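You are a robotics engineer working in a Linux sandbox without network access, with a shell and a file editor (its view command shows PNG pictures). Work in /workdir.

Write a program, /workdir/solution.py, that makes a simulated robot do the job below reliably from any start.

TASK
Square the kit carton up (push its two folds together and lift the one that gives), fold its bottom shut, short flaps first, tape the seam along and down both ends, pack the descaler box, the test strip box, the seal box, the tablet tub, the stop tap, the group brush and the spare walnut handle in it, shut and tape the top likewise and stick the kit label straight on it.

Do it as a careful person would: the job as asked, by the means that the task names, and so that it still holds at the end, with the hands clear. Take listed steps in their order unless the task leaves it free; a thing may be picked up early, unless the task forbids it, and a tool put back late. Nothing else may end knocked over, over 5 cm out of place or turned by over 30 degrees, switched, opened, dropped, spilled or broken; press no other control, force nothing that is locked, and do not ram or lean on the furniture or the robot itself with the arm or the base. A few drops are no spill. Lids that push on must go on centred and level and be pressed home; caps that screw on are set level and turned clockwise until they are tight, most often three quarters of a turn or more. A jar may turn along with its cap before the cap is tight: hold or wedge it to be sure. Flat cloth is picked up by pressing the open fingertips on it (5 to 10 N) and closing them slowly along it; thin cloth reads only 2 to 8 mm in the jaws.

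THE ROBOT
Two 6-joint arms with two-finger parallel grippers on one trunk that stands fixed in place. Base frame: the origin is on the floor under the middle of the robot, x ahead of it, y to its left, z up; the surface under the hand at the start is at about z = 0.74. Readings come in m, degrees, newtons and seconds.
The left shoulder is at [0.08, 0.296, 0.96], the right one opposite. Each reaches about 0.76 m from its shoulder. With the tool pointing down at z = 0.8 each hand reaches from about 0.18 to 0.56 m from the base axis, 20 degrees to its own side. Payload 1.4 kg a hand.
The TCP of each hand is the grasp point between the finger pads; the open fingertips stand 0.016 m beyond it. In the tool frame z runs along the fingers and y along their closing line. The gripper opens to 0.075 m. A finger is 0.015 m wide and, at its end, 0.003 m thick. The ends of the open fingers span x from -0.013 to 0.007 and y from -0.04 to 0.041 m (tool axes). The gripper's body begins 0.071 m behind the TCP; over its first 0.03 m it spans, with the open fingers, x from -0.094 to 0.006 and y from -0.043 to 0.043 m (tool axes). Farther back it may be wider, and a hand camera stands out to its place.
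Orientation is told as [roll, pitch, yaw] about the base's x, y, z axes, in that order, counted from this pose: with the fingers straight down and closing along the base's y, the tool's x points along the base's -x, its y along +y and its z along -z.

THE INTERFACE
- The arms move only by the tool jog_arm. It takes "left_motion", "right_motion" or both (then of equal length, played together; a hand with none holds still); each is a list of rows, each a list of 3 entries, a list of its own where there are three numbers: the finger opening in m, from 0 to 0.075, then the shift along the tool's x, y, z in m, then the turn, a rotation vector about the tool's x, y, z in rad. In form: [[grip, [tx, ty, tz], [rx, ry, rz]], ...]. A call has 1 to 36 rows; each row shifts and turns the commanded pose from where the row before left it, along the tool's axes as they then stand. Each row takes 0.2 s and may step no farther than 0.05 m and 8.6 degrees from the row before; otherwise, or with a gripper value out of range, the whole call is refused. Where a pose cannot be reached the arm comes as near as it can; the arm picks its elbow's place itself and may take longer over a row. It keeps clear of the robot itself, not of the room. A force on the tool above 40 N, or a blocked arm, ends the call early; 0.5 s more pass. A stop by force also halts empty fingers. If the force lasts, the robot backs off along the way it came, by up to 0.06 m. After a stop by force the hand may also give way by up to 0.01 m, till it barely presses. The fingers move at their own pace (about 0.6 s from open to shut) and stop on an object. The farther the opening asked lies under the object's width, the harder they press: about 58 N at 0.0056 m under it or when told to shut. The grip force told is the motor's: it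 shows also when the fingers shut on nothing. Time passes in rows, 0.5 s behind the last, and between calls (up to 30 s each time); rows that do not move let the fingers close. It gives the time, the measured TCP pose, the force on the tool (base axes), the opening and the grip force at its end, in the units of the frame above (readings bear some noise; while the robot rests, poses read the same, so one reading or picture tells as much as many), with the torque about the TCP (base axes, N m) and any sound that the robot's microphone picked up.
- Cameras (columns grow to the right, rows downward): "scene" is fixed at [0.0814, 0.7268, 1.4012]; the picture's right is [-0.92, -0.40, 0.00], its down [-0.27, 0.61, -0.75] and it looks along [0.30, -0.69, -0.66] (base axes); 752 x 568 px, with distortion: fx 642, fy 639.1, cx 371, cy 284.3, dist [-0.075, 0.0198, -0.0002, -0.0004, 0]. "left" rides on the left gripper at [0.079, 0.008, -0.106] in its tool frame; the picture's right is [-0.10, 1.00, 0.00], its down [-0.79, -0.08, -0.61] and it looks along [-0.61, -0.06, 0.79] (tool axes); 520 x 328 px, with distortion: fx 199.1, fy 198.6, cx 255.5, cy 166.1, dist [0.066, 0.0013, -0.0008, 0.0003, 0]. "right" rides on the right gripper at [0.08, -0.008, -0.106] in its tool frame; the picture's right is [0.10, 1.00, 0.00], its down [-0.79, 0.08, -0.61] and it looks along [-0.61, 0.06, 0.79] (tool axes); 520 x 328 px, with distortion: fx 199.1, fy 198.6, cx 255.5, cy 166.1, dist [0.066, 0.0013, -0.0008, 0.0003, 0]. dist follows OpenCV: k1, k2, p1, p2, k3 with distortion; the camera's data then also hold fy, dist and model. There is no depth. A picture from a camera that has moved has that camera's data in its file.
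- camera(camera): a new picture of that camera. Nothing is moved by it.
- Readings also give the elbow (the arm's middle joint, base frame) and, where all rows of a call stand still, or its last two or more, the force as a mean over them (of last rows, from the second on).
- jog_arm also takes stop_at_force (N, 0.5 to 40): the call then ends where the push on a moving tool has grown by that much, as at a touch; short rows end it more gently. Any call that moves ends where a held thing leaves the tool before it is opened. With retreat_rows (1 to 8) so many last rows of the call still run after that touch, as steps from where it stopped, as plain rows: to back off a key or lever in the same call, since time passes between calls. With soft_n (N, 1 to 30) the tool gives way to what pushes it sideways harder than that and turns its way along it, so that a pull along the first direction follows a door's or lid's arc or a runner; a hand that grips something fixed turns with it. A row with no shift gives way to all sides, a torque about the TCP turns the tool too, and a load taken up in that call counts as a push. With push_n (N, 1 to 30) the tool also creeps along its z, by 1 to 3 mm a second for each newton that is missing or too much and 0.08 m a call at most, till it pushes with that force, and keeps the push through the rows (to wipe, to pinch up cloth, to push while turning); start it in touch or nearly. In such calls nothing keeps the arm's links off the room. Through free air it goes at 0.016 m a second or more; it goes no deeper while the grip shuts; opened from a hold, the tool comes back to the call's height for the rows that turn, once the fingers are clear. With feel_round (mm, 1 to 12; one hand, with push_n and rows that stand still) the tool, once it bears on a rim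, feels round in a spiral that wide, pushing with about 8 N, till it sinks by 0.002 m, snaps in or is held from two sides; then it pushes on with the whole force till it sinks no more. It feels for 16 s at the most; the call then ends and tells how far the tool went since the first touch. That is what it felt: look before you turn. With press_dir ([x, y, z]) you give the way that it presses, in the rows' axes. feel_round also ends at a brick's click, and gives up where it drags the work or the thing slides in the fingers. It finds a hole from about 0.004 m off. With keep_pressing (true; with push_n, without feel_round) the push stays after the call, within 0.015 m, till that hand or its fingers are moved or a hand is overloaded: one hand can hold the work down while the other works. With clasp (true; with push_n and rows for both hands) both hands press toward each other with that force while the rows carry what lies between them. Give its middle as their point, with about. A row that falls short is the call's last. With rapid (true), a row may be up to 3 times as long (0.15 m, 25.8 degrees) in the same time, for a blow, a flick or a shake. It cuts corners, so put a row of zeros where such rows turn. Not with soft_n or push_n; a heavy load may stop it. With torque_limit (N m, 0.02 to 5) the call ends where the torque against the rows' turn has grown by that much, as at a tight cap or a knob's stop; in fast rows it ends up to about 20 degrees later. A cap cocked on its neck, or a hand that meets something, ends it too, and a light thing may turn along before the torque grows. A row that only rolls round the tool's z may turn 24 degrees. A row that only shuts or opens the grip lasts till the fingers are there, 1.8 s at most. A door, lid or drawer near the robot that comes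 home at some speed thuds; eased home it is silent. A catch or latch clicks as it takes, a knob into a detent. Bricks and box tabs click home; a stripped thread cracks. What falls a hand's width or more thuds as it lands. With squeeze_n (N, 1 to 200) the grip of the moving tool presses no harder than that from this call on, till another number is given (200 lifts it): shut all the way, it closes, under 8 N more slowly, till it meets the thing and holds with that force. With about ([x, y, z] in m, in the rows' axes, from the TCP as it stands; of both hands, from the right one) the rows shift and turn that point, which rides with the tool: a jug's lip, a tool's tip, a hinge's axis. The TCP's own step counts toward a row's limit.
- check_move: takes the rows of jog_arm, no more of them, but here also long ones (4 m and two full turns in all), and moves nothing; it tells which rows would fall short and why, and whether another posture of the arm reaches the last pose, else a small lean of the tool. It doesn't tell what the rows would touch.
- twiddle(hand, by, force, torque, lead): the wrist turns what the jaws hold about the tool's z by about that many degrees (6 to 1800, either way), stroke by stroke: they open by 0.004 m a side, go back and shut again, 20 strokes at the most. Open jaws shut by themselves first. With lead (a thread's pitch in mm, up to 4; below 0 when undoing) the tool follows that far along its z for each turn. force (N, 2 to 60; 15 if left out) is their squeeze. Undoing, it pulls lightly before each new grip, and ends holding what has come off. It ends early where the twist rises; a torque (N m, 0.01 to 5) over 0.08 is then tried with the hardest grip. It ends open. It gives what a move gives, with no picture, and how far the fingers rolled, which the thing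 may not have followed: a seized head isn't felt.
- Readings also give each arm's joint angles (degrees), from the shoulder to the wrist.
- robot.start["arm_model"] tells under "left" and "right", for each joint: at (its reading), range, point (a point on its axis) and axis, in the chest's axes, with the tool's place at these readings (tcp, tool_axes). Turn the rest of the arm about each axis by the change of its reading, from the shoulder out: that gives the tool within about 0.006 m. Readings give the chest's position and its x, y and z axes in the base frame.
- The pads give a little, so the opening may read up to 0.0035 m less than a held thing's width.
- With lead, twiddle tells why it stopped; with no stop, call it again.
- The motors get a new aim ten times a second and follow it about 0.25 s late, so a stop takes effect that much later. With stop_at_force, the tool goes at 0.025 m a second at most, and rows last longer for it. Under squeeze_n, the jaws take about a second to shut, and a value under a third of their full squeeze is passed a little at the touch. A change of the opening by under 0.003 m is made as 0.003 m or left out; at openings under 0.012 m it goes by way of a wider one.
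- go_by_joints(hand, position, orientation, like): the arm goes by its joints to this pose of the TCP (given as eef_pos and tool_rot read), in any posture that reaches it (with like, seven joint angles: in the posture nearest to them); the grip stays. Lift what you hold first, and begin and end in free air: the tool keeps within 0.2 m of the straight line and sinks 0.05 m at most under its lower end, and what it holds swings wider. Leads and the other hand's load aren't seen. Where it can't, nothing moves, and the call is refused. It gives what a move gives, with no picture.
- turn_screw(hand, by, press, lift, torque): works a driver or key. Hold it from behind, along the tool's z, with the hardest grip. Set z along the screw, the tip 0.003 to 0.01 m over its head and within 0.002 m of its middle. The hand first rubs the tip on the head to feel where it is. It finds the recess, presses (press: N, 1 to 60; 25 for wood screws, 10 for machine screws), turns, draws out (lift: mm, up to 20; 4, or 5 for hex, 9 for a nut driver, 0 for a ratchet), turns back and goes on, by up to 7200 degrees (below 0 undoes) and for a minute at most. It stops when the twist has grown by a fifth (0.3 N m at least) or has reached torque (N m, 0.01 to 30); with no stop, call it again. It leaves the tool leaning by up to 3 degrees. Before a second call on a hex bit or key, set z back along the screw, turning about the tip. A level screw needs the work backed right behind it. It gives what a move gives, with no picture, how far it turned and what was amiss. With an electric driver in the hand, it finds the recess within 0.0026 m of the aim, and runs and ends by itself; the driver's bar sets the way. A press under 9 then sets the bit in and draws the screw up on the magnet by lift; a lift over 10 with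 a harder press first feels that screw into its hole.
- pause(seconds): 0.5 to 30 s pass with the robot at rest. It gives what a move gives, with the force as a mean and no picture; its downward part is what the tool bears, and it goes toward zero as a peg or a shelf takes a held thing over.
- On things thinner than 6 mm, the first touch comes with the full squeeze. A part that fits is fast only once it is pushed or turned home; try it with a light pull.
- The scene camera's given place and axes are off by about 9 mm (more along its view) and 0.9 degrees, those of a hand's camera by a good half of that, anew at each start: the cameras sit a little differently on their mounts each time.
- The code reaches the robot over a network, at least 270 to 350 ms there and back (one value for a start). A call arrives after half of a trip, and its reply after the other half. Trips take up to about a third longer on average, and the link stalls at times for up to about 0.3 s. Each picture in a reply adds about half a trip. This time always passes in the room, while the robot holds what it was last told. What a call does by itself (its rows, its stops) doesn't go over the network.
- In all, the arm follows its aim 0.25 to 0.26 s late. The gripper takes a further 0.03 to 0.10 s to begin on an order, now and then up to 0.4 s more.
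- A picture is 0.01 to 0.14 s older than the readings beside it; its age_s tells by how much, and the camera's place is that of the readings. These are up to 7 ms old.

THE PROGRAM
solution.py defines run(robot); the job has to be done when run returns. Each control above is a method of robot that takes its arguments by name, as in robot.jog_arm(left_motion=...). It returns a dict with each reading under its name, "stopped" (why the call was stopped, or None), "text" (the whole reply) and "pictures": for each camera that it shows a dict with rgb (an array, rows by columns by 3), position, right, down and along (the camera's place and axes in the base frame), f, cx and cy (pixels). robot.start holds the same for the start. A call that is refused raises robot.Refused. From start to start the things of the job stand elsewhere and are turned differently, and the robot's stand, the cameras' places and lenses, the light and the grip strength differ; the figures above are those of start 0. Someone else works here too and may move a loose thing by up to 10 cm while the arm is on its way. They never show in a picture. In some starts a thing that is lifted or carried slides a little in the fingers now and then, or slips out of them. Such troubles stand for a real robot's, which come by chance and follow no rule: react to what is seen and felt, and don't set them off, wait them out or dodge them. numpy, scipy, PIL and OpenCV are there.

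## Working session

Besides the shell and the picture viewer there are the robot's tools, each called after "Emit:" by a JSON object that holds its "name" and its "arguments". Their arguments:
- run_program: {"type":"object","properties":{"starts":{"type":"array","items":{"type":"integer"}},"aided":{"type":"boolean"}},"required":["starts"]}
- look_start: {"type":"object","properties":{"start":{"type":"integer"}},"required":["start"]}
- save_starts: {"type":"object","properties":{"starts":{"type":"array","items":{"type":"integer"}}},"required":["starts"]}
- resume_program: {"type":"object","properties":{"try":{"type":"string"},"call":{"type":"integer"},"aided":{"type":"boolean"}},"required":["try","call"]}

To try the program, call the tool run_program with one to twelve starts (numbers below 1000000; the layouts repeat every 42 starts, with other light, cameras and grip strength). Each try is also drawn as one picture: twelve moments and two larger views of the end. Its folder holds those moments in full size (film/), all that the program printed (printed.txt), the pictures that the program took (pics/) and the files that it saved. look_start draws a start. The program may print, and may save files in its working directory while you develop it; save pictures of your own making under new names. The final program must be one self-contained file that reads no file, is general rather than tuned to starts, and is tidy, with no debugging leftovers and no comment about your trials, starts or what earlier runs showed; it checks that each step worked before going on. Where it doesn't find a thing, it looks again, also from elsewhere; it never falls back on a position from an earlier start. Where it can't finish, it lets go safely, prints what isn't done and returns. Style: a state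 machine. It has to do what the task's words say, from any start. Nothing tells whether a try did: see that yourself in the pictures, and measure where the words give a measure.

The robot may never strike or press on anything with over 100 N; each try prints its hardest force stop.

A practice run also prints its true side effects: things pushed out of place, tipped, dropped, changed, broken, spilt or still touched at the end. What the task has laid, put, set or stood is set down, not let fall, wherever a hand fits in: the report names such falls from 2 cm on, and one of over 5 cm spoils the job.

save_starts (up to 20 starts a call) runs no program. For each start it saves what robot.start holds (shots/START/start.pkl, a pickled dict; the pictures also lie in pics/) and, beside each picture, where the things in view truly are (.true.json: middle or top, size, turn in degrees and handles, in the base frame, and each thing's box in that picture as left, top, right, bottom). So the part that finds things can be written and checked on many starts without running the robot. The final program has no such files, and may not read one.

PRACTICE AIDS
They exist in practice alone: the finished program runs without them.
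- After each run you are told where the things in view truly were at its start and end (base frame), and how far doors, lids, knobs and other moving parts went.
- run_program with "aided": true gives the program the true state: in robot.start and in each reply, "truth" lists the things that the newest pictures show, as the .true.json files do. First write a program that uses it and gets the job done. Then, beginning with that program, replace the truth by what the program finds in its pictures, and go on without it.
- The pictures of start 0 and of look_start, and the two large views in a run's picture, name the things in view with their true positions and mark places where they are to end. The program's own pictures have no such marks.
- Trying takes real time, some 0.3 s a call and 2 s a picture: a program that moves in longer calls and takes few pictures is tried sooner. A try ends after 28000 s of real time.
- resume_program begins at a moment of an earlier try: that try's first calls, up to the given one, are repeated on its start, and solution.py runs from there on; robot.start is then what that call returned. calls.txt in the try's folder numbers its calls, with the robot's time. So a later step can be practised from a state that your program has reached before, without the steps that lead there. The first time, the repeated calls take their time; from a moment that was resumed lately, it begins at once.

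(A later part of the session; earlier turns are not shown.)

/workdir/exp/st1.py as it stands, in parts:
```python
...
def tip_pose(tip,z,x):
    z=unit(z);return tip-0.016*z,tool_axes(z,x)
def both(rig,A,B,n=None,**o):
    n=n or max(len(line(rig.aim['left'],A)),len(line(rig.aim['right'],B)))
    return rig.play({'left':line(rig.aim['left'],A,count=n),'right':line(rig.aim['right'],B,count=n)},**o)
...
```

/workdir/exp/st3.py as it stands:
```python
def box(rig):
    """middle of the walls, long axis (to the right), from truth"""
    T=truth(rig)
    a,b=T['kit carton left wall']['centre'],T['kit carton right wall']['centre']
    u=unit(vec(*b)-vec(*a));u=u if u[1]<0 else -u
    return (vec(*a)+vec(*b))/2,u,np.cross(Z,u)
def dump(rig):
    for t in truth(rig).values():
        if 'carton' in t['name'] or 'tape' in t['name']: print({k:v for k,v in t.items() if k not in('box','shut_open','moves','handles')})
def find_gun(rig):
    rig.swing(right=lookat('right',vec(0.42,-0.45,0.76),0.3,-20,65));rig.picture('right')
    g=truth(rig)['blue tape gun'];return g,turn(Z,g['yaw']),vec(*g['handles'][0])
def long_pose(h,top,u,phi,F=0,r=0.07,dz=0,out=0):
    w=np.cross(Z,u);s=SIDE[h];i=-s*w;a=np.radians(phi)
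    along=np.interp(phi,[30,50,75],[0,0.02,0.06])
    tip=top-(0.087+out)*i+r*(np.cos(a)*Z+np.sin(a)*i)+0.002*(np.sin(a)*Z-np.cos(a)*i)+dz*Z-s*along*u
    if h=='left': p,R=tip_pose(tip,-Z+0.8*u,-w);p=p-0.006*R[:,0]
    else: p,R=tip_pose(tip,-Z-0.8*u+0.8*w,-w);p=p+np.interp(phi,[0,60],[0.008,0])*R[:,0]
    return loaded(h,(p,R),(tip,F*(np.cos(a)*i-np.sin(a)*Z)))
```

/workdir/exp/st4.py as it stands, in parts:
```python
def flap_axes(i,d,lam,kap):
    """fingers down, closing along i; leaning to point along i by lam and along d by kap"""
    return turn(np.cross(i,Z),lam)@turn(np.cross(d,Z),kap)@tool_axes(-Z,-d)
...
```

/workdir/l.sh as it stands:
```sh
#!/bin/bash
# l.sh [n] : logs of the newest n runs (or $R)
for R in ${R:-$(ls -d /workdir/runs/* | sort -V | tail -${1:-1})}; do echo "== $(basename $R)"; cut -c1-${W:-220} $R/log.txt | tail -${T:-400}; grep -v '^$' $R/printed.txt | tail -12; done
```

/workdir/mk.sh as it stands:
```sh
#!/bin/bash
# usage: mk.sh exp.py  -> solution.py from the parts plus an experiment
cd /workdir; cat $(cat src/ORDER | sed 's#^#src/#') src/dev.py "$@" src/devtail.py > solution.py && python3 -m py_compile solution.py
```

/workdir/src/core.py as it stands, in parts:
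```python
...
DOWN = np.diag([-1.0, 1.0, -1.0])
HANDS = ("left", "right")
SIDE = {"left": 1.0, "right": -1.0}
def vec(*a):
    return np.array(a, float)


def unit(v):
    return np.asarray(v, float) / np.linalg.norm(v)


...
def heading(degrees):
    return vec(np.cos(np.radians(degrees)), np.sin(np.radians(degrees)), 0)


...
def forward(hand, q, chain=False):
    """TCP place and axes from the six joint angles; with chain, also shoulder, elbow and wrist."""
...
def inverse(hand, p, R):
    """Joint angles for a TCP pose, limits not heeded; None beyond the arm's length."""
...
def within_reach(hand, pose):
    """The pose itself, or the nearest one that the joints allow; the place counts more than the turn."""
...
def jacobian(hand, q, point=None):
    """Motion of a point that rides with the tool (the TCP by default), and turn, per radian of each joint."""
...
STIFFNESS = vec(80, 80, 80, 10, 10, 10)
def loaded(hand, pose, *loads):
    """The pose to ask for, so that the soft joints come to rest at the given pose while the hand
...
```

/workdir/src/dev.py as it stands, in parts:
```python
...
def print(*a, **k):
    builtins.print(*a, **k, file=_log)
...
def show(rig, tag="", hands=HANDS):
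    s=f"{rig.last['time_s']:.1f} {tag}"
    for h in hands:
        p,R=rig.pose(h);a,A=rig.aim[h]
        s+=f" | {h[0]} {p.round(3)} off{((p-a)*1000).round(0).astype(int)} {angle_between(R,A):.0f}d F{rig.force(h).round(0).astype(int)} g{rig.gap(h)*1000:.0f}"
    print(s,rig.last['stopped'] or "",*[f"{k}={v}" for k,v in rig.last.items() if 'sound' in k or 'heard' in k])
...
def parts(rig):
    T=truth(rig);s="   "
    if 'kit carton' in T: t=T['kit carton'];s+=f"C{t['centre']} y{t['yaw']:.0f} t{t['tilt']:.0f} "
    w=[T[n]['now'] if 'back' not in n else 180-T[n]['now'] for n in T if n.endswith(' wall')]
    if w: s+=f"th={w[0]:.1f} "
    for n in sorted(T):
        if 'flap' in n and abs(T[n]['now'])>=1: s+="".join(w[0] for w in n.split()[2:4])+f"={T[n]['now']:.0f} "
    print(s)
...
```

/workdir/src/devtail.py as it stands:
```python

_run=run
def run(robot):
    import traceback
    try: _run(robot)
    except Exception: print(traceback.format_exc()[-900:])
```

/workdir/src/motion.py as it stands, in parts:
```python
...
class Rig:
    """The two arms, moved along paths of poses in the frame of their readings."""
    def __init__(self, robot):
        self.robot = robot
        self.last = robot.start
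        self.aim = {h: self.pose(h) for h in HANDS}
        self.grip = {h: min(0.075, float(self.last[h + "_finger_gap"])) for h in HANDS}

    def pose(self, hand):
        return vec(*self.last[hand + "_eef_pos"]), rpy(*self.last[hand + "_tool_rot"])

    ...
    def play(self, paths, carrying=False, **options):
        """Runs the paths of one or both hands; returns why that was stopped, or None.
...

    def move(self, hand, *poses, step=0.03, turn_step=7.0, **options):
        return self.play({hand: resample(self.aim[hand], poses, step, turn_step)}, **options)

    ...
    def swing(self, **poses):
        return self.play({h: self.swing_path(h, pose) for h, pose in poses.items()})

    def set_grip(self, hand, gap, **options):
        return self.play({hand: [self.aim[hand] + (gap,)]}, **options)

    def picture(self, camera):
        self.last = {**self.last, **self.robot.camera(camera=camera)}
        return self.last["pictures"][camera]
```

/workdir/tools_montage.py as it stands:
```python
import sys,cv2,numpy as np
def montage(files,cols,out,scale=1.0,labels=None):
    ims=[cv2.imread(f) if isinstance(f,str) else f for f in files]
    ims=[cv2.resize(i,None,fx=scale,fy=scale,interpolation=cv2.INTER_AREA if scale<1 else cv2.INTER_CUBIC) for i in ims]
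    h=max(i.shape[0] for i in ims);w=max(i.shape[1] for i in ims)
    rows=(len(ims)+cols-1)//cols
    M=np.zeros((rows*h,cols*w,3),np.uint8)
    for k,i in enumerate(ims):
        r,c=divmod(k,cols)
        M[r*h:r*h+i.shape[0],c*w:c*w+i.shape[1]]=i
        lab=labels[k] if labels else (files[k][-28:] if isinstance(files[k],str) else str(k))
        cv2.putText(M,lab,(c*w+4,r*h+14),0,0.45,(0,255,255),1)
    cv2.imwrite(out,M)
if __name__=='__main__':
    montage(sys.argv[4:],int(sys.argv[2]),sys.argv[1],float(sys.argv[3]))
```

```bash
cd /workdir
grep -n "" runs/051_start14/calls.txt | sed -n '60,90p' | cut -c1-120
python3 - <<'E'
import re
s=open('/workdir/src/motion.py').read()
s=s.replace('''        self.grip = {h: min(0.075, float(self.last[h + "_finger_gap"])) for h in HANDS}
''','''        self.grip = {h: min(0.075, float(self.last[h + "_finger_gap"])) for h in HANDS}
        self.bias = {h: np.zeros(6) for h in HANDS}
''')
s=s.replace('''    def move(self, hand,''','''    def track(self, paths, chunk=1, most=15.0, gain=0.7, **options):
        """Follows the paths in short calls. After each, the joints are asked for more where they have
        fallen behind, up to a force of about `most`."""
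        for k in range(0, max(len(path) for path in paths.values()), chunk):
            wanted = {h: [within_reach(h, pose) for pose in path[k:k + chunk] or path[-1:]] for h, path in paths.items()}
            stopped = self.play({h: [forward(h, inverse(h, *pose[:2]) + self.bias[h]) + tuple(pose[2:]) for pose in part]
                                 for h, part in wanted.items()}, **options)
            if stopped:
                return stopped
            for h, part in wanted.items():
                q = inverse(h, *part[-1][:2])
                bias = self.bias[h] + gain * (q - inverse(h, *self.pose(h)))
                levers = np.linalg.norm(jacobian(h, q)[:3], axis=0) + 0.03
                self.bias[h] = bias / max(1.0, (np.abs(np.radians(bias)) * STIFFNESS / levers).max() / most)
        return None

    def move(self, hand,''')
open('/workdir/src/motion.py','w').write(s)
E
cat > exp/e28.py <<'E'
def long_pose(h,top,u,phi,dz=0,out=0):
    w=np.cross(Z,u);s=SIDE[h];i=-s*w;a=np.radians(phi)
    along=np.interp(phi,[30,55,85],[0,0.02,0.05]);r=np.interp(phi,[30,90],[0.07,0.062])
    tip=top-(0.087+out)*i+r*(np.cos(a)*Z+np.sin(a)*i)+0.002*(np.sin(a)*Z-np.cos(a)*i)+dz*Z-s*along*u
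    z=-Z+0.5*i+0.7*u if h=='left' else -Z+0.9*i-0.3*u
    return tip_pose(tip,z,-X)
def fold_long(rig,hold=1):
    c,u,w=box(rig);top=c+0.051*Z
    P=lambda h,*a,**k:long_pose(h,top,u,*a,**k)
    rig.grip={h:0.0 for h in HANDS}
    rig.swing(**{h:P(h,0,dz=0.05,out=0.035) for h in HANDS})
    both(rig,*[P(h,0,out=0.03) for h in HANDS]);show(rig,'ready');parts(rig)
    t=-6
    for goal in (0,15,30,50,70,90,91):
        A=np.linspace(t,goal,int(abs(goal-t)/4)+2)[1:];t=goal
        rig.track({h:[P(h,a) for a in A] for h in HANDS});show(rig,f'phi {goal}');parts(rig)
    rig.picture('scene');rig.robot.pause(seconds=hold)
    rig.play({h:[P(h,a) for a in (80,70,60,50,40)] for h in HANDS})
    both(rig,*[P(h,35,dz=0.04,out=0.05) for h in HANDS]);parts(rig)
def run(robot):
    rig=Rig(robot);rig.picture('scene')
    fold_long(rig,3);rig.picture('scene')
E
./mk.sh exp/st1.py exp/st3.py exp/st4.py exp/e28.py
```

```text
60:60 133.2 s jog_arm
61:61 133.6 s camera
62:62 135.3 s jog_arm
63:63 136.8 s jog_arm
64:64 138.9 s jog_arm
65:65 141.4 s jog_arm
66:66 143.6 s jog_arm
67:67 145.1 s jog_arm
68:68 146.6 s jog_arm
69:69 147.0 s camera
70:70 152.0 s pause
71:71 156.0 s jog_arm
72:72 157.5 s jog_arm
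73:73 157.9 s camera
74:74 160.4 s jog_arm
75:75 161.9 s jog_arm
76:76 163.0 s jog_arm
77:77 164.5 s jog_arm
78:78 166.1 s jog_arm
79:79 167.8 s jog_arm
80:80 169.5 s jog_arm
81:81 171.2 s jog_arm
82:82 171.5 s camera
83:83 176.6 s pause
84:84 179.8 s jog_arm
85:85 181.3 s jog_arm
86:86 181.7 s camera
```

Emit:
{"name": "resume_program", "arguments": {"try": "runs/051_start14", "call": 73, "aided": true}}

```text
start 14: the program ran to its end; ended at 204 s after 37 calls; force stops 0; side effects: none; picture: runs/052_start14/film.png
truly, at the start (base frame, m): kit carton middle [0.415, -0.025, 0.742], turned -90.0 degrees; descaler box middle [0.626, 0.173, 0.757], turned 66.0 degrees; kit carton inside top [0.37, -0.025, 0.828], turned -90.0 degrees; test strip box middle [0.344, 0.323, 0.751], turned -66.0 degrees; seal box middle [0.538, 0.19, 0.753], turned -97.0 degrees; tablet tub middle [0.43, 0.33, 0.759], turned 130.0 degrees; stop tap middle [0.59, 0.268, 0.758], turned 49.0 degrees; group brush middle [0.644, 0.07, 0.755], turned -170.0 degrees; spare walnut handle middle [0.637, -0.099, 0.754], turned 162.0 degrees; kit label middle [0.645, -0.25, 0.815], turned -90.0 degrees; kit carton back bottom flap middle [0.321, -0.195, 0.752], turned to 0.0 degrees (shut 90.0, open 0.0); kit carton front bottom flap middle [0.321, -0.025, 0.742], turned to 0.0 degrees (shut 90.0, open 0.0); kit carton left bottom flap middle [0.325, 0.01, 0.749], turned to 0.0 degrees (shut 90.0, open 0.0); kit carton right bottom flap middle [0.325, -0.23, 0.745], turned to -0.0 degrees (shut 90.0, open 0.0); kit carton back wall middle [0.415, -0.195, 0.752], turned to 178.0 degrees (shut 90.0, open 0.0); kit carton left wall middle [0.415, 0.01, 0.749],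 turned to 2.0 degrees (shut 90.0, open 0.0)
truly, at the end (base frame, m): kit carton middle [0.351, 0.03, 0.876], turned -47.0 degrees; descaler box middle [0.626, 0.173, 0.757], turned 66.0 degrees; kit carton inside top [0.414, 0.09, 0.921], turned -47.0 degrees; test strip box middle [0.344, 0.323, 0.751], turned -66.0 degrees; tablet tub middle [0.442, 0.302, 0.766], turned -177.0 degrees; stop tap middle [0.59, 0.268, 0.758], turned 49.0 degrees; group brush middle [0.644, 0.07, 0.755], turned -170.0 degrees; spare walnut handle middle [0.637, -0.099, 0.754], turned 162.0 degrees; kit label middle [0.645, -0.25, 0.815], turned -90.0 degrees; kit carton back bottom flap middle [0.46, 0.125, 0.959], turned to 42.0 degrees (shut 90.0, open 0.0); kit carton front bottom flap middle [0.352, 0.031, 0.97], turned to 1.3 degrees (shut 90.0, open 0.0); kit carton right bottom flap middle [0.472, 0.031, 0.918], turned to 96.4 degrees (shut 90.0, open 0.0); kit carton left bottom flap middle [0.361, 0.143, 0.92], turned to 94.6 degrees (shut 90.0, open 0.0); kit carton right wall middle [0.5, -0.001, 0.876], turned to 87.7 degrees (shut 90.0, open 0.0); kit carton back wall middle [0.481, 0.144, 0.876], turned to 92.3 degrees (shut 90.0, open 0.0); kit carton left wall middle [0.332, 0.176, 0.876], turned to 87.7 degrees (shut 90.0, open 0.0)
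truly, parts that move: kit carton back bottom flap turns from 90 (shut) to 0 (open) degrees: 0 at the start, -1.7 to 73.3 on the way, 42 at the end; kit carton front bottom flap turns from 90 (shut) to 0 (open) degrees: 0 at the start, -1 to 12.4 on the way, 1.3 at the end; kit carton left bottom flap turns from 90 (shut) to 0 (open) degrees: 0 at the start, -0.6 to 158.1 on the way, 94.6 at the end; kit carton right bottom flap turns from 90 (shut) to 0 (open) degrees: -0 at the start, -1.3 to 159.9 on the way, 96.4 at the end; kit carton back wall turns from 90 (shut) to 0 (open) degrees: 178 at the start, 88.8 to 178 on the way, 92.3 at the end; kit carton left wall turns from 90 (shut) to 0 (open) degrees: 2 at the start, 2 to 91.2 on the way, 87.7 at the end; kit carton right wall turns from 90 (shut) to 0 (open) degrees: 89.9 at the start, 87.7 to 91.2 on the way, 87.7 at the end; kit carton right top flap turns from 90 (shut) to 0 (open) degrees: -0 at the start, -0 to -0 on the way, -0 at the end
```

```bash
cd /workdir && ./l.sh; python3 crop.py a 3 1.3 0.37 0 0.95 0.25 '*_scene'
```

```text
== 052_start14
162.4 ready | l [0.471 0.055 1.016] off[10 -2  7] 3d F[-5  1 -2] g0 | r [ 0.24  -0.082  1.016] off[-7 -2  7] 2d F[0 0 1] g0 
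   C[0.28, -0.053, 0.876] y-60 t90 th=87.7 bb=-1 fb=-1 ft=2 lb=100 rb=101 
164.8 phi 0 | l [0.436 0.044 1.007] off[1 1 2] 1d F[ 9 -1  3] g0 | r [ 0.27  -0.065  1.013] off[-8 -3  6] 2d F[-1 -1 -1] g0 
   C[0.28, -0.053, 0.876] y-60 t90 th=87.7 ft=2 lb=100 rb=101 
169.2 phi 15 | l [0.428 0.037 1.008] off[19  8  2] 4d F[9 1 3] g0 | r [ 0.281 -0.06   1.   ] off[-24 -11 -10] 7d F[-5 -3  0] g0 
   C[0.284, -0.052, 0.876] y-58 t90 th=87.7 bb=10 fb=7 ft=1 lb=100 rb=100 
173.7 phi 30 | l [0.405 0.026 0.998] off[27 11 -2] 6d F[7 3 2] g0 | r [ 0.304 -0.048  1.001] off[-34 -15 -21] 10d F[-8 -6 -1] g0 
   C[0.307, -0.05, 0.876] y-52 t90 th=87.7 bb=44 bt=2 fb=12 lb=100 rb=100 
180.5 phi 50 | l [0.384 0.027 0.992] off[  9 -13  27] 7d F[ 2 -1  5] g0 | r [ 0.326 -0.053  0.984] off[-9 -2  4] 2d F[0 0 1] g0 
   C[0.345, -0.023, 0.881] y-45 t91 th=87.7 bb=26 fb=1 lb=95 rb=96 
187.2 phi 70 | l [0.36  0.045 0.957] off[  5 -16  23] 7d F[ 2 -2  7] g0 | r [ 0.344 -0.064  0.963] off[-9 -2  3] 2d F[-1  0  2] g0 
   C[0.351, 0.024, 0.876] y-46 t90 th=88.4 bb=62 fb=1 lb=95 rb=96 
193.9 phi 90 | l [0.353 0.054 0.94 ] off[  5 -11  17] 5d F[ 1 -2  4] g0 | r [ 0.353 -0.077  0.941] off[-10  -3   4] 2d F[0 0 2] g0 
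   C[0.352, 0.035, 0.876] y-46 t90 th=89.9 bb=73 fb=1 lb=95 rb=96 
195.0 phi 91 | l [0.354 0.054 0.94 ] off[  4 -11  18] 5d F[ 0 -2  4] g0 | r [ 0.352 -0.076  0.939] off[-10  -2   3] 2d F[-2 -1  0] g0 
   C[0.352, 0.035, 0.876] y-46 t90 th=89.9 bb=73 fb=1 lb=95 rb=96 
   C[0.351, 0.03, 0.876] y-47 t90 th=87.7 bb=42 fb=1 lb=95 rb=96 
```

```bash
cd /workdir && cat > exp/e29.py <<'E'
def plough(h,top,i,half,d,phi,k=1,kap=30,G=0.035,dz=0,out=0):
    a=np.radians(phi);lam=np.interp(phi,[0,25,80],[-35,-32,-5])
    R=flap_axes(i,d,lam,kap);y=R[:,1]*np.sign(R[:,1]@i)
    edge=top-(half+out)*i+0.086*(np.cos(a)*Z+np.sin(a)*i)+0.002*(np.sin(a)*Z-np.cos(a)*i)+dz*Z
    way=np.cos(a)*Z+np.sin(a)*i
    tip=edge+0.014*R[:,2] if phi<-lam else edge-0.014*way
    psi=np.radians(np.interp(phi,[0,30,60,90],[62,70,80,90]));F=k*0.55/(0.08*np.cos(psi-a))
    return loaded(h,(tip+G/2*y-0.016*R[:,2],R),(tip,F*(np.cos(psi)*i-np.sin(psi)*Z)))+(G,)
def run(robot):
    rig=Rig(robot);rig.picture('scene')
    rig.swing(right=(vec(0.33,-0.3,1.0),DOWN))
    for s in (1,-1):
        rig.picture('scene');c,u,w=box(rig);top=c+0.051*Z;i=s*w
        P=lambda *a,**k:plough('left',top,i,0.085,u,*a,**k)
        rig.grip['left']=0.035
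        rig.swing(left=P(0,0,dz=0.05)[:2]);rig.move('left',P(0,0,dz=0.008)[:2],step=0.015);show(rig,'ready',['left']);parts(rig)
        rig.play({'left':[P(0,k) for k in (0,0.3,0.6,1)]});show(rig,'load',['left']);parts(rig);rig.picture('scene')
        t=0
        for goal in (15,30,50,70,85):
            A=np.linspace(t,goal,int(abs(goal-t)/5)+2)[1:];t=goal
            rig.play({'left':[P(a) for a in A]});show(rig,f'phi {goal}',['left']);parts(rig)
        rig.picture('scene');robot.pause(seconds=2)
        rig.play({'left':[P(a,k) for a,k in ((80,0.7),(70,0.4),(60,0.2),(50,0),(45,0))]+[P(45,0,dz=0.06)]});parts(rig)
    rig.picture('scene')
E
./mk.sh exp/st1.py exp/st3.py exp/st4.py exp/e29.py
```

```text
(no output)
```

Emit:
{"name": "resume_program", "arguments": {"try": "runs/051_start14", "call": 73, "aided": true}}

```text
start 14: the program ran to its end; ended at 162 s after 3 calls; force stops 0; side effects: none; picture: runs/053_start14/film.png
truly, at the start (base frame, m): kit carton middle [0.415, -0.025, 0.742], turned -90.0 degrees; descaler box middle [0.626, 0.173, 0.757], turned 66.0 degrees; kit carton inside top [0.37, -0.025, 0.828], turned -90.0 degrees; test strip box middle [0.344, 0.323, 0.751], turned -66.0 degrees; seal box middle [0.538, 0.19, 0.753], turned -97.0 degrees; tablet tub middle [0.43, 0.33, 0.759], turned 130.0 degrees; stop tap middle [0.59, 0.268, 0.758], turned 49.0 degrees; group brush middle [0.644, 0.07, 0.755], turned -170.0 degrees; spare walnut handle middle [0.637, -0.099, 0.754], turned 162.0 degrees; kit label middle [0.645, -0.25, 0.815], turned -90.0 degrees; kit carton back bottom flap middle [0.321, -0.195, 0.752], turned to 0.0 degrees (shut 90.0, open 0.0); kit carton front bottom flap middle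 [0.321, -0.025, 0.742], turned to 0.0 degrees (shut 90.0, open 0.0); kit carton left bottom flap middle [0.325, 0.01, 0.749], turned to 0.0 degrees (shut 90.0, open 0.0); kit carton right bottom flap middle [0.325, -0.23, 0.745], turned to -0.0 degrees (shut 90.0, open 0.0); kit carton back wall middle [0.415, -0.195, 0.752], turned to 178.0 degrees (shut 90.0, open 0.0); kit carton left wall middle [0.415, 0.01, 0.749], turned to 2.0 degrees (shut 90.0, open 0.0)
truly, at the end (base frame, m): kit carton middle [0.28, -0.053, 0.876], turned -60.0 degrees; descaler box middle [0.626, 0.173, 0.757], turned 66.0 degrees; kit carton inside top [0.355, -0.01, 0.921], turned -60.0 degrees; test strip box middle [0.344, 0.323, 0.751], turned -66.0 degrees; seal box middle [0.54, 0.21, 0.753], turned -94.0 degrees; tablet tub middle [0.442, 0.302, 0.766], turned -177.0 degrees; stop tap middle [0.59, 0.268, 0.758], turned 49.0 degrees; group brush middle [0.644, 0.07, 0.755], turned -170.0 degrees; kit label middle [0.645, -0.25, 0.815], turned -90.0 degrees; kit carton left bottom flap middle [0.315, 0.055, 0.915], turned to 100.4 degrees (shut 90.0, open 0.0); kit carton front bottom flap middle [0.279, -0.054, 0.97], turned to -1.0 degrees (shut 90.0, open 0.0); kit carton left wall middle [0.296, 0.093, 0.876], turned to 87.7 degrees (shut 90.0, open 0.0); kit carton back bottom flap middle [0.434, 0.029, 0.97], turned to -1.4 degrees (shut 90.0, open 0.0); kit carton back wall middle [0.433, 0.028, 0.876], turned to 92.3 degrees (shut 90.0, open 0.0); kit carton right bottom flap middle [0.398, -0.08, 0.915], turned to 100.7 degrees (shut 90.0, open 0.0); kit carton right wall middle [0.418, -0.118, 0.876], turned to 87.7 degrees (shut 90.0, open 0.0)
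truly, parts that move: kit carton back bottom flap turns from 90 (shut) to 0 (open) degrees: 0 at the start, -1.4 to 0 on the way, -1.4 at the end; kit carton front bottom flap turns from 90 (shut) to 0 (open) degrees: 0 at the start, -1 to 0 on the way, -1 at the end; kit carton left bottom flap turns from 90 (shut) to 0 (open) degrees: 0 at the start, 0 to 100.4 on the way, 100.4 at the end; kit carton right bottom flap turns from 90 (shut) to 0 (open) degrees: -0 at the start, -0 to 100.7 on the way, 100.7 at the end; kit carton back wall turns from 90 (shut) to 0 (open) degrees: 178 at the start, 92.3 to 178 on the way, 92.3 at the end; kit carton left wall turns from 90 (shut) to 0 (open) degrees: 2 at the start, 2 to 87.7 on the way, 87.7 at the end; kit carton right wall turns from 90 (shut) to 0 (open) degrees: 87.7 at the start, 87.7 to 87.7 on the way, 87.7 at the end; kit carton left top flap turns from 90 (shut) to 0 (open) degrees: 0.9 at the start, 0.9 to 0.9 on the way, 0.9 at the end
```

```bash
cd /workdir && ./l.sh; python3 crop.py a 4 1 0.37 0 0.95 0.25 '*_scene'
```

```text
== 053_start14
Traceback (most recent call last):
  File "solution.py", line 538, in run
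    try: _run(robot)
         ~~~~^^^^^^^
  File "solution.py", line 522, in run
    rig.picture('scene');c,u,w=box(rig);top=c+0.051*Z;i=s*w
                               ~~~^^^^^
  File "solution.py", line 440, in box
    a,b=T['kit carton left wall']['centre'],T['kit carton right wall']['centre']
                                            ~^^^^^^^^^^^^^^^^^^^^^^^^^
KeyError: 'kit carton right wall'
```

```bash
cd /workdir && python3 - <<'E'
s=open('exp/st3.py').read()
old=s[s.index("    a,b=T['kit carton left wall']"):s.index("def dump")]
new='''    if 'kit carton left wall' in T and 'kit carton right wall' in T:
        a,b=T['kit carton left wall']['centre'],T['kit carton right wall']['centre']
        u=unit(vec(*b)-vec(*a));u=u if u[1]<0 else -u
        return (vec(*a)+vec(*b))/2,u,np.cross(Z,u)
    t=T['kit carton'];u=heading(t['yaw']);u=u if u[1]<0 else -u;w=np.cross(Z,u)
    return vec(*t['centre'])+0.087*w,u,w
'''
open('exp/st3.py','w').write(s.replace(old,new))
E
./mk.sh exp/st1.py exp/st3.py exp/st4.py exp/e29.py
```

```text
(no output)
```

Emit:
{"name": "resume_program", "arguments": {"try": "runs/051_start14", "call": 73, "aided": true}}

```text
start 14: the program ran to its end; ended at 206 s after 29 calls; force stops 0; side effects: none; picture: runs/054_start14/film.png
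truly, at the start (base frame, m): kit carton middle [0.415, -0.025, 0.742], turned -90.0 degrees; descaler box middle [0.626, 0.173, 0.757], turned 66.0 degrees; kit carton inside top [0.37, -0.025, 0.828], turned -90.0 degrees; test strip box middle [0.344, 0.323, 0.751], turned -66.0 degrees; seal box middle [0.538, 0.19, 0.753], turned -97.0 degrees; tablet tub middle [0.43, 0.33, 0.759], turned 130.0 degrees; stop tap middle [0.59, 0.268, 0.758], turned 49.0 degrees; group brush middle [0.644, 0.07, 0.755], turned -170.0 degrees; spare walnut handle middle [0.637, -0.099, 0.754], turned 162.0 degrees; kit label middle [0.645, -0.25, 0.815], turned -90.0 degrees; kit carton back bottom flap middle [0.321, -0.195, 0.752], turned to 0.0 degrees (shut 90.0, open 0.0); kit carton front bottom flap middle [0.321, -0.025, 0.742], turned to 0.0 degrees (shut 90.0, open 0.0); kit carton left bottom flap middle [0.325, 0.01, 0.749], turned to 0.0 degrees (shut 90.0, open 0.0); kit carton right bottom flap middle [0.325, -0.23, 0.745], turned to -0.0 degrees (shut 90.0, open 0.0); kit carton back wall middle [0.415, -0.195, 0.752], turned to 178.0 degrees (shut 90.0, open 0.0); kit carton left wall middle [0.415, 0.01, 0.749], turned to 2.0 degrees (shut 90.0, open 0.0)
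truly, at the end (base frame, m): kit carton middle [0.278, -0.038, 0.876], turned -61.0 degrees; descaler box middle [0.626, 0.173, 0.757], turned 66.0 degrees; kit carton inside top [0.353, 0.004, 0.921], turned -61.0 degrees; test strip box middle [0.344, 0.323, 0.751], turned -66.0 degrees; seal box middle [0.54, 0.21, 0.753], turned -94.0 degrees; tablet tub middle [0.442, 0.302, 0.766], turned -177.0 degrees; stop tap middle [0.59, 0.268, 0.758], turned 49.0 degrees; group brush middle [0.644, 0.07, 0.755], turned -170.0 degrees; kit label middle [0.645, -0.25, 0.815], turned -90.0 degrees; kit carton back bottom flap middle [0.428, 0.048, 0.97], turned to 0.4 degrees (shut 90.0, open 0.0); kit carton back wall middle [0.428, 0.048, 0.876], turned to 89.7 degrees (shut 90.0, open 0.0); kit carton left bottom flap middle [0.315, 0.074, 0.92], turned to 94.4 degrees (shut 90.0, open 0.0); kit carton right bottom flap middle [0.392, -0.064, 0.919], turned to 96.1 degrees (shut 90.0, open 0.0); kit carton front bottom flap middle [0.279, -0.038, 0.97], turned to 1.5 degrees (shut 90.0, open 0.0); kit carton left wall middle [0.293, 0.111, 0.876], turned to 90.3 degrees (shut 90.0, open 0.0); kit carton right wall middle [0.413, -0.101, 0.876], turned to 90.3 degrees (shut 90.0, open 0.0)
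truly, parts that move: kit carton back bottom flap turns from 90 (shut) to 0 (open) degrees: 0 at the start, -1.4 to 5.6 on the way, 0.4 at the end; kit carton front bottom flap turns from 90 (shut) to 0 (open) degrees: 0 at the start, -1 to 14.2 on the way, 1.5 at the end; kit carton left bottom flap turns from 90 (shut) to 0 (open) degrees: 0 at the start, 0 to 100.4 on the way, 94.4 at the end; kit carton right bottom flap turns from 90 (shut) to 0 (open) degrees: -0 at the start, -0 to 100.7 on the way, 96.1 at the end; kit carton back wall turns from 90 (shut) to 0 (open) degrees: 178 at the start, 87.9 to 178 on the way, 89.7 at the end; kit carton left wall turns from 90 (shut) to 0 (open) degrees: 2 at the start, 2 to 92.1 on the way, 90.3 at the end; kit carton right wall turns from 90 (shut) to 0 (open) degrees: 87.7 at the start, 87.7 to 90.3 on the way, 90.3 at the end; kit carton left top flap turns from 90 (shut) to 0 (open) degrees: 0.9 at the start, 0.9 to 0.9 on the way, 0.9 at the end
```

```bash
cd /workdir && ./l.sh; python3 crop.py a 4 1 0.37 0 0.95 0.25 '*_scene'
```

```text
== 054_start14
166.0 ready | l [ 0.292 -0.045  1.019] off[ 0 -1  6] 1d F[ 5 -3  4] g35 
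   C[0.28, -0.053, 0.876] y-60 t90 th=87.7 bb=-1 lb=100 rb=101 
167.7 load | l [ 0.314 -0.03   0.997] off[-13 -25  50] 11d F[ 2  0 14] g36 
   C[0.297, -0.043, 0.876] y-60 t90 th=87.7 bb=-1 fb=10 lb=98 rb=98 
169.9 phi 15 | l [ 0.322 -0.026  0.996] off[-14 -20  37] 8d F[-4  0  6] g36 
   C[0.3, -0.041, 0.876] y-60 t90 th=87.7 bb=-1 fb=13 lb=97 rb=97 
171.6 phi 30 | l [ 0.332 -0.021  0.996] off[-10 -26  37] 9d F[ 0 -5  9] g36 
   C[0.31, -0.036, 0.876] y-60 t90 th=87.7 bb=-1 fb=13 lb=95 rb=97 
173.5 phi 50 | l [ 0.341 -0.015  0.997] off[ -7 -28  44] 10d F[ 2 -3 13] g36 
   C[0.315, -0.032, 0.876] y-60 t90 th=87.7 bb=-1 fb=14 lb=95 rb=97 
175.4 phi 70 | l [0.348 0.004 0.964] off[  0 -12  26] 5d F[ 1 -1  9] g35 
   C[0.361, -0.001, 0.876] y-58 t90 th=88.0 bb=-1 fb=4 lb=95 rb=96 
177.2 phi 85 | l [0.356 0.006 0.963] off[ 10 -12  42] 7d F[-1  2 15] g35 
   C[0.361, -0.001, 0.876] y-58 t90 th=88.0 bb=-1 fb=6 lb=95 rb=96 
   C[0.35, -0.01, 0.876] y-56 t90 th=87.9 bb=-1 fb=2 lb=94 rb=96 
187.5 ready | l [0.484 0.074 1.017] off[ 0 -2  5] 1d F[ 1 -1  2] g35 
   C[0.35, -0.01, 0.876] y-56 t90 th=87.9 bb=-1 fb=2 lb=94 rb=96 
189.4 load | l [0.44  0.065 0.961] off[ 31 -10  42] 10d F[0 2 9] g35 
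   C[0.307, -0.032, 0.876] y-57 t90 th=88.4 bb=5 fb=2 lb=94 rb=96 
191.8 phi 15 | l [0.43  0.06  0.961] off[17 -5 22] 5d F[0 4 3] g35 
   C[0.296, -0.037, 0.876] y-60 t90 th=91.0 bb=6 bt=-1 fb=2 lb=94 rb=96 
193.6 phi 30 | l [0.417 0.057 0.961] off[14 -4 17] 4d F[ 2 -1  4] g35 
   C[0.284, -0.039, 0.876] y-62 t90 th=92.1 bb=5 bt=-1 fb=2 lb=94 rb=96 
195.4 phi 50 | l [0.406 0.054 0.96 ] off[11 -1 17] 4d F[-2  3  1] g35 
   C[0.278, -0.041, 0.876] y-61 t90 th=92.0 bb=5 bt=-1 fb=2 lb=94 rb=96 
197.4 phi 70 | l [0.407 0.05  0.961] off[14 -2 29] 6d F[0 1 9] g35 
   C[0.278, -0.041, 0.876] y-61 t90 th=92.0 bb=3 fb=2 lb=94 rb=96 
199.1 phi 85 | l [0.41  0.05  0.962] off[17 -2 44] 7d F[ 0  1 16] g35 
   C[0.279, -0.038, 0.877] y-61 t90 th=91.2 fb=2 lb=94 rb=96 
   C[0.278, -0.038, 0.876] y-61 t90 th=90.3 fb=2 lb=94 rb=96 
```

```bash
cd /workdir && cat > exp/e30.py <<'E'
def pinch_fold(h,top,i,half,d,phi,V=0,kap=25,dz=0,depth=0.03,more=0):
    a=np.radians(phi)
    R=flap_axes(i,d,-phi-more,kap)
    tip=top-half*i+(0.086-depth)*(np.cos(a)*Z+np.sin(a)*i)+dz*Z
    return loaded(h,(tip-0.016*R[:,2],R),(tip,-V*Z))
def run(robot):
    rig=Rig(robot);rig.picture('scene')
    rig.swing(right=(vec(0.33,-0.3,1.0),DOWN))
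    for s in (1,-1):
        rig.picture('scene');c,u,w=box(rig);top=c+0.051*Z;i=s*w
        P=lambda *a,**k:pinch_fold('left',top,i,0.087,u,*a,**k)
        rig.grip['left']=0.045
        rig.swing(left=P(0,0,dz=0.06));rig.move('left',P(0,0),step=0.015);show(rig,'ready',['left']);parts(rig)
        rig.set_grip('left',0,squeeze_n=200);rig.move('left',P(0,6));show(rig,'load',['left']);parts(rig);rig.picture('scene')
        t=0
        for goal in (5,10,15,20,30,40,50):
            A=np.linspace(t,goal,int(abs(goal-t)/5)+1)[1:];t=goal
            rig.play({'left':[P(a,6,more=min(a,6)) for a in A]});show(rig,f"phi {goal} {np.dot(rig.last['left_wrist_torque'],u):.2f} {np.degrees(np.arcsin(rig.pose('left')[1][:,2]@i)):.0f}",['left']);parts(rig)
        rig.picture('scene');robot.pause(seconds=2)
        rig.play({'left':[P(a,3) for a in (45,40,35,30,25)]});parts(rig)
        rig.set_grip('left',0.04);rig.move('left',P(25,0,depth=-0.03));parts(rig)
    rig.picture('scene')
E
./mk.sh exp/st1.py exp/st3.py exp/st4.py exp/e30.py
```

```text
(no output)
```

Emit:
{"name": "resume_program", "arguments": {"try": "runs/051_start14", "call": 73, "aided": true}}

```text
start 14: the program ran to its end; ended at 212 s after 39 calls; force stops 0; side effects: none; picture: runs/055_start14/film.png
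truly, at the start (base frame, m): kit carton middle [0.415, -0.025, 0.742], turned -90.0 degrees; descaler box middle [0.626, 0.173, 0.757], turned 66.0 degrees; kit carton inside top [0.37, -0.025, 0.828], turned -90.0 degrees; test strip box middle [0.344, 0.323, 0.751], turned -66.0 degrees; seal box middle [0.538, 0.19, 0.753], turned -97.0 degrees; tablet tub middle [0.43, 0.33, 0.759], turned 130.0 degrees; stop tap middle [0.59, 0.268, 0.758], turned 49.0 degrees; group brush middle [0.644, 0.07, 0.755], turned -170.0 degrees; spare walnut handle middle [0.637, -0.099, 0.754], turned 162.0 degrees; kit label middle [0.645, -0.25, 0.815], turned -90.0 degrees; kit carton back bottom flap middle [0.321, -0.195, 0.752], turned to 0.0 degrees (shut 90.0, open 0.0); kit carton front bottom flap middle [0.321, -0.025, 0.742], turned to 0.0 degrees (shut 90.0, open 0.0); kit carton left bottom flap middle [0.325, 0.01, 0.749], turned to 0.0 degrees (shut 90.0, open 0.0); kit carton right bottom flap middle [0.325, -0.23, 0.745], turned to -0.0 degrees (shut 90.0, open 0.0); kit carton back wall middle [0.415, -0.195, 0.752], turned to 178.0 degrees (shut 90.0, open 0.0); kit carton left wall middle [0.415, 0.01, 0.749], turned to 2.0 degrees (shut 90.0, open 0.0)
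truly, at the end (base frame, m): kit carton middle [0.293, -0.057, 0.876], turned -55.0 degrees; descaler box middle [0.626, 0.173, 0.757], turned 66.0 degrees; kit carton inside top [0.363, -0.007, 0.921], turned -55.0 degrees; test strip box middle [0.344, 0.323, 0.751], turned -66.0 degrees; seal box middle [0.54, 0.21, 0.753], turned -94.0 degrees; tablet tub middle [0.442, 0.302, 0.766], turned -177.0 degrees; stop tap middle [0.59, 0.268, 0.758], turned 49.0 degrees; group brush middle [0.644, 0.07, 0.755], turned -170.0 degrees; kit label middle [0.645, -0.25, 0.815], turned -90.0 degrees; kit carton back bottom flap middle [0.425, 0.028, 0.967], turned to 22.4 degrees (shut 90.0, open 0.0); kit carton front bottom flap middle [0.309, -0.046, 0.966], turned to 27.2 degrees (shut 90.0, open 0.0); kit carton left bottom flap middle [0.319, 0.054, 0.92], turned to 94.7 degrees (shut 90.0, open 0.0); kit carton right bottom flap middle [0.412, -0.073, 0.918], turned to 96.5 degrees (shut 90.0, open 0.0); kit carton back wall middle [0.438, 0.038, 0.876], turned to 92.3 degrees (shut 90.0, open 0.0); kit carton left wall middle [0.295, 0.09, 0.876], turned to 87.7 degrees (shut 90.0, open 0.0); kit carton right wall middle [0.436, -0.109, 0.876], turned to 87.7 degrees (shut 90.0, open 0.0)
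truly, parts that move: kit carton back bottom flap turns from 90 (shut) to 0 (open) degrees: 0 at the start, -2.8 to 45.4 on the way, 22.4 at the end; kit carton front bottom flap turns from 90 (shut) to 0 (open) degrees: 0 at the start, -1 to 54.1 on the way, 27.2 at the end; kit carton left bottom flap turns from 90 (shut) to 0 (open) degrees: 0 at the start, 0 to 100.4 on the way, 94.7 at the end; kit carton right bottom flap turns from 90 (shut) to 0 (open) degrees: -0 at the start, -0 to 100.7 on the way, 96.5 at the end; kit carton back wall turns from 90 (shut) to 0 (open) degrees: 178 at the start, 88.7 to 178 on the way, 92.3 at the end; kit carton left wall turns from 90 (shut) to 0 (open) degrees: 2 at the start, 2 to 91.3 on the way, 87.7 at the end; kit carton right wall turns from 90 (shut) to 0 (open) degrees: 87.7 at the start, 87.7 to 91.3 on the way, 87.7 at the end; kit carton left top flap turns from 90 (shut) to 0 (open) degrees: 0.9 at the start, 0.9 to 0.9 on the way, 0.9 at the end
```

```bash
cd /workdir && ./l.sh; python3 crop.py a 4 1 0.37 0 0.95 0.25 '*_scene'
```

```text
== 055_start14
166.5 ready | l [ 0.278 -0.047  1.   ] off[1 0 2] 0d F[ 2 -3  2] g45 
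   C[0.28, -0.053, 0.876] y-60 t90 th=87.7 bb=-1 fb=-1 lb=100 rb=101 
169.0 load | l [ 0.276 -0.046  0.998] off[  7 -11  21] 5d F[ 2 -3  7] g3 
   C[0.285, -0.05, 0.877] y-58 t90 th=88.0 bb=-1 fb=2 lb=95 rb=97 
170.8 phi 5 0.25 -8 | l [ 0.286 -0.04   0.996] off[ 8 -9 19] 5d F[-5  4  0] g3 
   C[0.286, -0.05, 0.876] y-57 t90 th=87.9 bb=-1 fb=10 lb=95 rb=97 
171.9 phi 10 0.32 -13 | l [ 0.293 -0.037  0.994] off[ 8 -9 19] 5d F[-3  2  2] g3 
   C[0.287, -0.05, 0.877] y-57 t90 th=88.4 bb=-1 fb=15 lb=95 rb=97 
173.1 phi 15 0.32 -17 | l [ 0.298 -0.035  0.991] off[ 7 -9 18] 5d F[-1  0  2] g3 
   C[0.288, -0.051, 0.876] y-57 t90 th=88.9 bb=-1 fb=20 lb=95 rb=97 
174.2 phi 20 0.38 -21 | l [ 0.305 -0.034  0.988] off[  7 -11  17] 5d F[ 3 -3  4] g3 
   C[0.291, -0.053, 0.876] y-58 t90 th=90.0 bb=-1 fb=24 lb=95 rb=97 
175.5 phi 30 0.28 -30 | l [ 0.315 -0.028  0.981] off[ 4 -9 17] 5d F[-3  1  2] g3 
   C[0.293, -0.053, 0.876] y-57 t90 th=90.2 bb=-1 fb=34 lb=95 rb=97 
176.8 phi 40 0.25 -38 | l [ 0.324 -0.024  0.972] off[ 2 -8 17] 5d F[-4  0  2] g3 
   C[0.296, -0.055, 0.876] y-57 t90 th=91.2 bb=-1 fb=44 lb=95 rb=97 
178.2 phi 50 0.19 -46 | l [ 0.329 -0.019  0.962] off[-1 -7 19] 4d F[-3 -1  3] g3 
   C[0.296, -0.055, 0.876] y-57 t90 th=91.3 bb=-1 fb=54 lb=95 rb=97 
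   C[0.293, -0.051, 0.877] y-57 t90 th=89.3 bb=-1 fb=27 lb=95 rb=97 
   C[0.293, -0.051, 0.876] y-57 t90 th=89.2 bb=-1 fb=27 lb=95 rb=97 
190.6 ready | l [0.434 0.046 0.998] off[-1 -1  1] 1d F[ 3 -2  1] g44 
   C[0.293, -0.051, 0.876] y-57 t90 th=89.2 bb=-1 fb=27 lb=95 rb=97 
193.2 load | l [0.434 0.048 0.997] off[ 9 -8 22] 5d F[3 0 8] g3 
   C[0.292, -0.056, 0.878] y-55 t90 th=88.5 bb=-3 fb=27 lb=95 rb=96 
195.2 phi 5 -0.22 -7 | l [0.423 0.041 0.998] off[  7 -11  26] 5d F[-2  2  5] g3 
   C[0.29, -0.056, 0.877] y-55 t90 th=88.6 bb=5 fb=27 lb=95 rb=96 
196.5 phi 10 -0.39 -12 | l [0.416 0.037 0.999] off[  7 -11  29] 6d F[ 4 -4 11] g3 
   C[0.289, -0.056, 0.877] y-56 t90 th=89.1 bb=11 fb=27 lb=95 rb=96 
197.6 phi 15 -0.38 -16 | l [0.412 0.034 0.998] off[  9 -11  30] 6d F[-1 -2  7] g3 
   C[0.288, -0.057, 0.877] y-56 t90 th=89.7 bb=16 fb=27 lb=95 rb=96 
198.8 phi 20 -0.33 -21 | l [0.406 0.03  0.996] off[  8 -12  31] 6d F[0 0 6] g3 
   C[0.288, -0.057, 0.877] y-57 t90 th=90.2 bb=21 fb=27 lb=95 rb=96 
200.3 phi 30 -0.16 -30 | l [0.399 0.025 0.991] off[ 10 -10  33] 6d F[-3  2  6] g3 
   C[0.291, -0.054, 0.876] y-57 t90 th=90.1 bb=32 fb=27 lb=95 rb=96 
201.6 phi 40 -0.16 -39 | l [0.392 0.021 0.984] off[ 9 -7 35] 6d F[ 2 -4  7] g3 
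   C[0.294, -0.052, 0.876] y-57 t90 th=90.0 bb=43 fb=27 lb=95 rb=96 
202.9 phi 50 -2.76 -44 | l [0.385 0.013 0.99 ] off[ 6 -8 49] 7d F[-2  0 19] g3 
   C[0.295, -0.052, 0.876] y-57 t87 th=88.9 bb=45 fb=27 lb=95 rb=96 
   C[0.293, -0.057, 0.878] y-55 t90 th=87.7 bb=23 fb=27 lb=95 rb=96 
   C[0.293, -0.057, 0.876] y-55 t90 th=87.7 bb=22 fb=27 lb=95 rb=96 
```

```bash
cd /workdir
cat > exp/st5.py <<'E'
def pinch_fold(h,top,i,half,d,phi,V=0,kap=25,dz=0,depth=0.03,more=0):
    a=np.radians(phi)
    R=flap_axes(i,d,-phi-more,kap)
    tip=top-half*i+(0.086-depth)*(np.cos(a)*Z+np.sin(a)*i)+dz*Z
    return loaded(h,(tip-0.016*R[:,2],R),(tip,-V*Z))
def press_pose(h,top,i,half,d,phi,V=0,kap=25,dz=0,r=0.064,G=0.075,along=0):
    a=np.radians(phi);R=flap_axes(i,d,0,kap)
    tip=top-half*i+r*(np.cos(a)*Z+np.sin(a)*i)+0.002*(np.sin(a)*Z-np.cos(a)*i)+dz*Z+along*d
    return loaded(h,(tip+G/2*i-0.016*R[:,2],R),(tip,-V*Z))
def fold_long(rig):
    for s in (1,-1):
        rig.picture('scene');c,u,w=box(rig);top=c+0.051*Z;i=s*w
        P=lambda *a,**k:pinch_fold('left',top,i,0.087,u,*a,**k)
        rig.grip['left']=0.045
        rig.swing(left=P(0,0,dz=0.06));rig.move('left',P(0,0),step=0.015)
        rig.set_grip('left',0,squeeze_n=200);rig.move('left',P(0,5))
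        rig.play({'left':[P(a,5,more=min(a,5)) for a in np.arange(5,51,5)]});show(rig,'pinched',['left']);parts(rig)
        robot=rig.robot;robot.pause(seconds=2)
        rig.play({'left':[P(a,2) for a in (45,40,35,30,25)]})
        rig.set_grip('left',0.04);rig.move('left',P(25,0,depth=-0.03));rig.picture('scene');parts(rig)
        c,u,w=box(rig);top=c+0.051*Z;i=s*w
        Q=lambda *a,**k:press_pose('left',top,i,0.087,u,*a,**k)
        rig.grip['left']=0.075
        rig.move('left',Q(25,dz=0.05),Q(22,dz=0.005),step=0.02);parts(rig)
        for A in ((30,35,40),(45,50,55,60),(68,76,84,90)):
            rig.play({'left':[Q(a,np.interp(a,[25,60,90],[0,3,5 if s>0 else 11])) for a in A]});show(rig,f'press {A[-1]}',['left']);parts(rig)
        rig.picture('scene');robot.pause(seconds=2)
        rig.move('left',Q(70,dz=0.01),Q(70,dz=0.09));parts(rig)
E
cat > exp/e31.py <<'E'
def run(robot):
    rig=Rig(robot);rig.picture('scene')
    rig.swing(right=(vec(0.33,-0.3,1.0),DOWN))
    fold_long(rig)
    g,G,hp=find_gun(rig);print(g);rig.picture('scene')
E
./mk.sh exp/st1.py exp/st3.py exp/st4.py exp/st5.py exp/e31.py
```

```text
(no output)
```

Emit:
{"name": "resume_program", "arguments": {"try": "runs/051_start14", "call": 73, "aided": true}}

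```text
start 14: the program ran to its end; ended at 227 s after 41 calls; force stops 0; side effects: none; picture: runs/056_start14/film.png
truly, at the start (base frame, m): kit carton middle [0.415, -0.025, 0.742], turned -90.0 degrees; descaler box middle [0.626, 0.173, 0.757], turned 66.0 degrees; kit carton inside top [0.37, -0.025, 0.828], turned -90.0 degrees; test strip box middle [0.344, 0.323, 0.751], turned -66.0 degrees; seal box middle [0.538, 0.19, 0.753], turned -97.0 degrees; tablet tub middle [0.43, 0.33, 0.759], turned 130.0 degrees; stop tap middle [0.59, 0.268, 0.758], turned 49.0 degrees; group brush middle [0.644, 0.07, 0.755], turned -170.0 degrees; spare walnut handle middle [0.637, -0.099, 0.754], turned 162.0 degrees; kit label middle [0.645, -0.25, 0.815], turned -90.0 degrees; kit carton back bottom flap middle [0.321, -0.195, 0.752], turned to 0.0 degrees (shut 90.0, open 0.0); kit carton front bottom flap middle [0.321, -0.025, 0.742], turned to 0.0 degrees (shut 90.0, open 0.0); kit carton left bottom flap middle [0.325, 0.01, 0.749], turned to 0.0 degrees (shut 90.0, open 0.0); kit carton right bottom flap middle [0.325, -0.23, 0.745], turned to -0.0 degrees (shut 90.0, open 0.0); kit carton back wall middle [0.415, -0.195, 0.752], turned to 178.0 degrees (shut 90.0, open 0.0); kit carton left wall middle [0.415, 0.01, 0.749], turned to 2.0 degrees (shut 90.0, open 0.0)
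truly, at the end (base frame, m): kit carton middle [0.297, -0.062, 0.876], turned -51.0 degrees; descaler box middle [0.626, 0.173, 0.757], turned 66.0 degrees; kit carton inside top [0.365, -0.008, 0.921], turned -51.0 degrees; test strip box middle [0.344, 0.323, 0.751], turned -66.0 degrees; seal box middle [0.54, 0.21, 0.753], turned -94.0 degrees; tablet tub middle [0.442, 0.302, 0.766], turned -177.0 degrees; stop tap middle [0.59, 0.268, 0.758], turned 49.0 degrees; group brush middle [0.644, 0.07, 0.755], turned -170.0 degrees; spare walnut handle middle [0.637, -0.099, 0.754], turned 162.0 degrees; kit label middle [0.645, -0.25, 0.815], turned -90.0 degrees; kit carton back bottom flap middle [0.424, 0.03, 0.967], turned to 23.2 degrees (shut 90.0, open 0.0); kit carton front bottom flap middle [0.313, -0.05, 0.965], turned to 28.0 degrees (shut 90.0, open 0.0); kit carton left bottom flap middle [0.317, 0.05, 0.92], turned to 94.6 degrees (shut 90.0, open 0.0); kit carton right bottom flap middle [0.417, -0.071, 0.918], turned to 96.4 degrees (shut 90.0, open 0.0); kit carton back wall middle [0.437, 0.041, 0.876], turned to 92.3 degrees (shut 90.0, open 0.0); blue tape gun middle [0.443, -0.446, 0.769], turned 2.0 degrees
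truly, parts that move: kit carton back bottom flap turns from 90 (shut) to 0 (open) degrees: 0 at the start, -3 to 45.1 on the way, 23.2 at the end; kit carton front bottom flap turns from 90 (shut) to 0 (open) degrees: 0 at the start, -1 to 53.6 on the way, 28 at the end; kit carton left bottom flap turns from 90 (shut) to 0 (open) degrees: 0 at the start, 0 to 100.4 on the way, 94.6 at the end; kit carton right bottom flap turns from 90 (shut) to 0 (open) degrees: -0 at the start, -0 to 100.7 on the way, 96.4 at the end; kit carton back wall turns from 90 (shut) to 0 (open) degrees: 178 at the start, 87.9 to 178 on the way, 92.3 at the end; kit carton left wall turns from 90 (shut) to 0 (open) degrees: 2 at the start, 2 to 92.1 on the way, 87.7 at the end; kit carton right wall turns from 90 (shut) to 0 (open) degrees: 87.7 at the start, 87.7 to 92.1 on the way, 87.7 at the end; kit carton left top flap turns from 90 (shut) to 0 (open) degrees: 0.9 at the start, 0.9 to 0.9 on the way, 0.9 at the end
```

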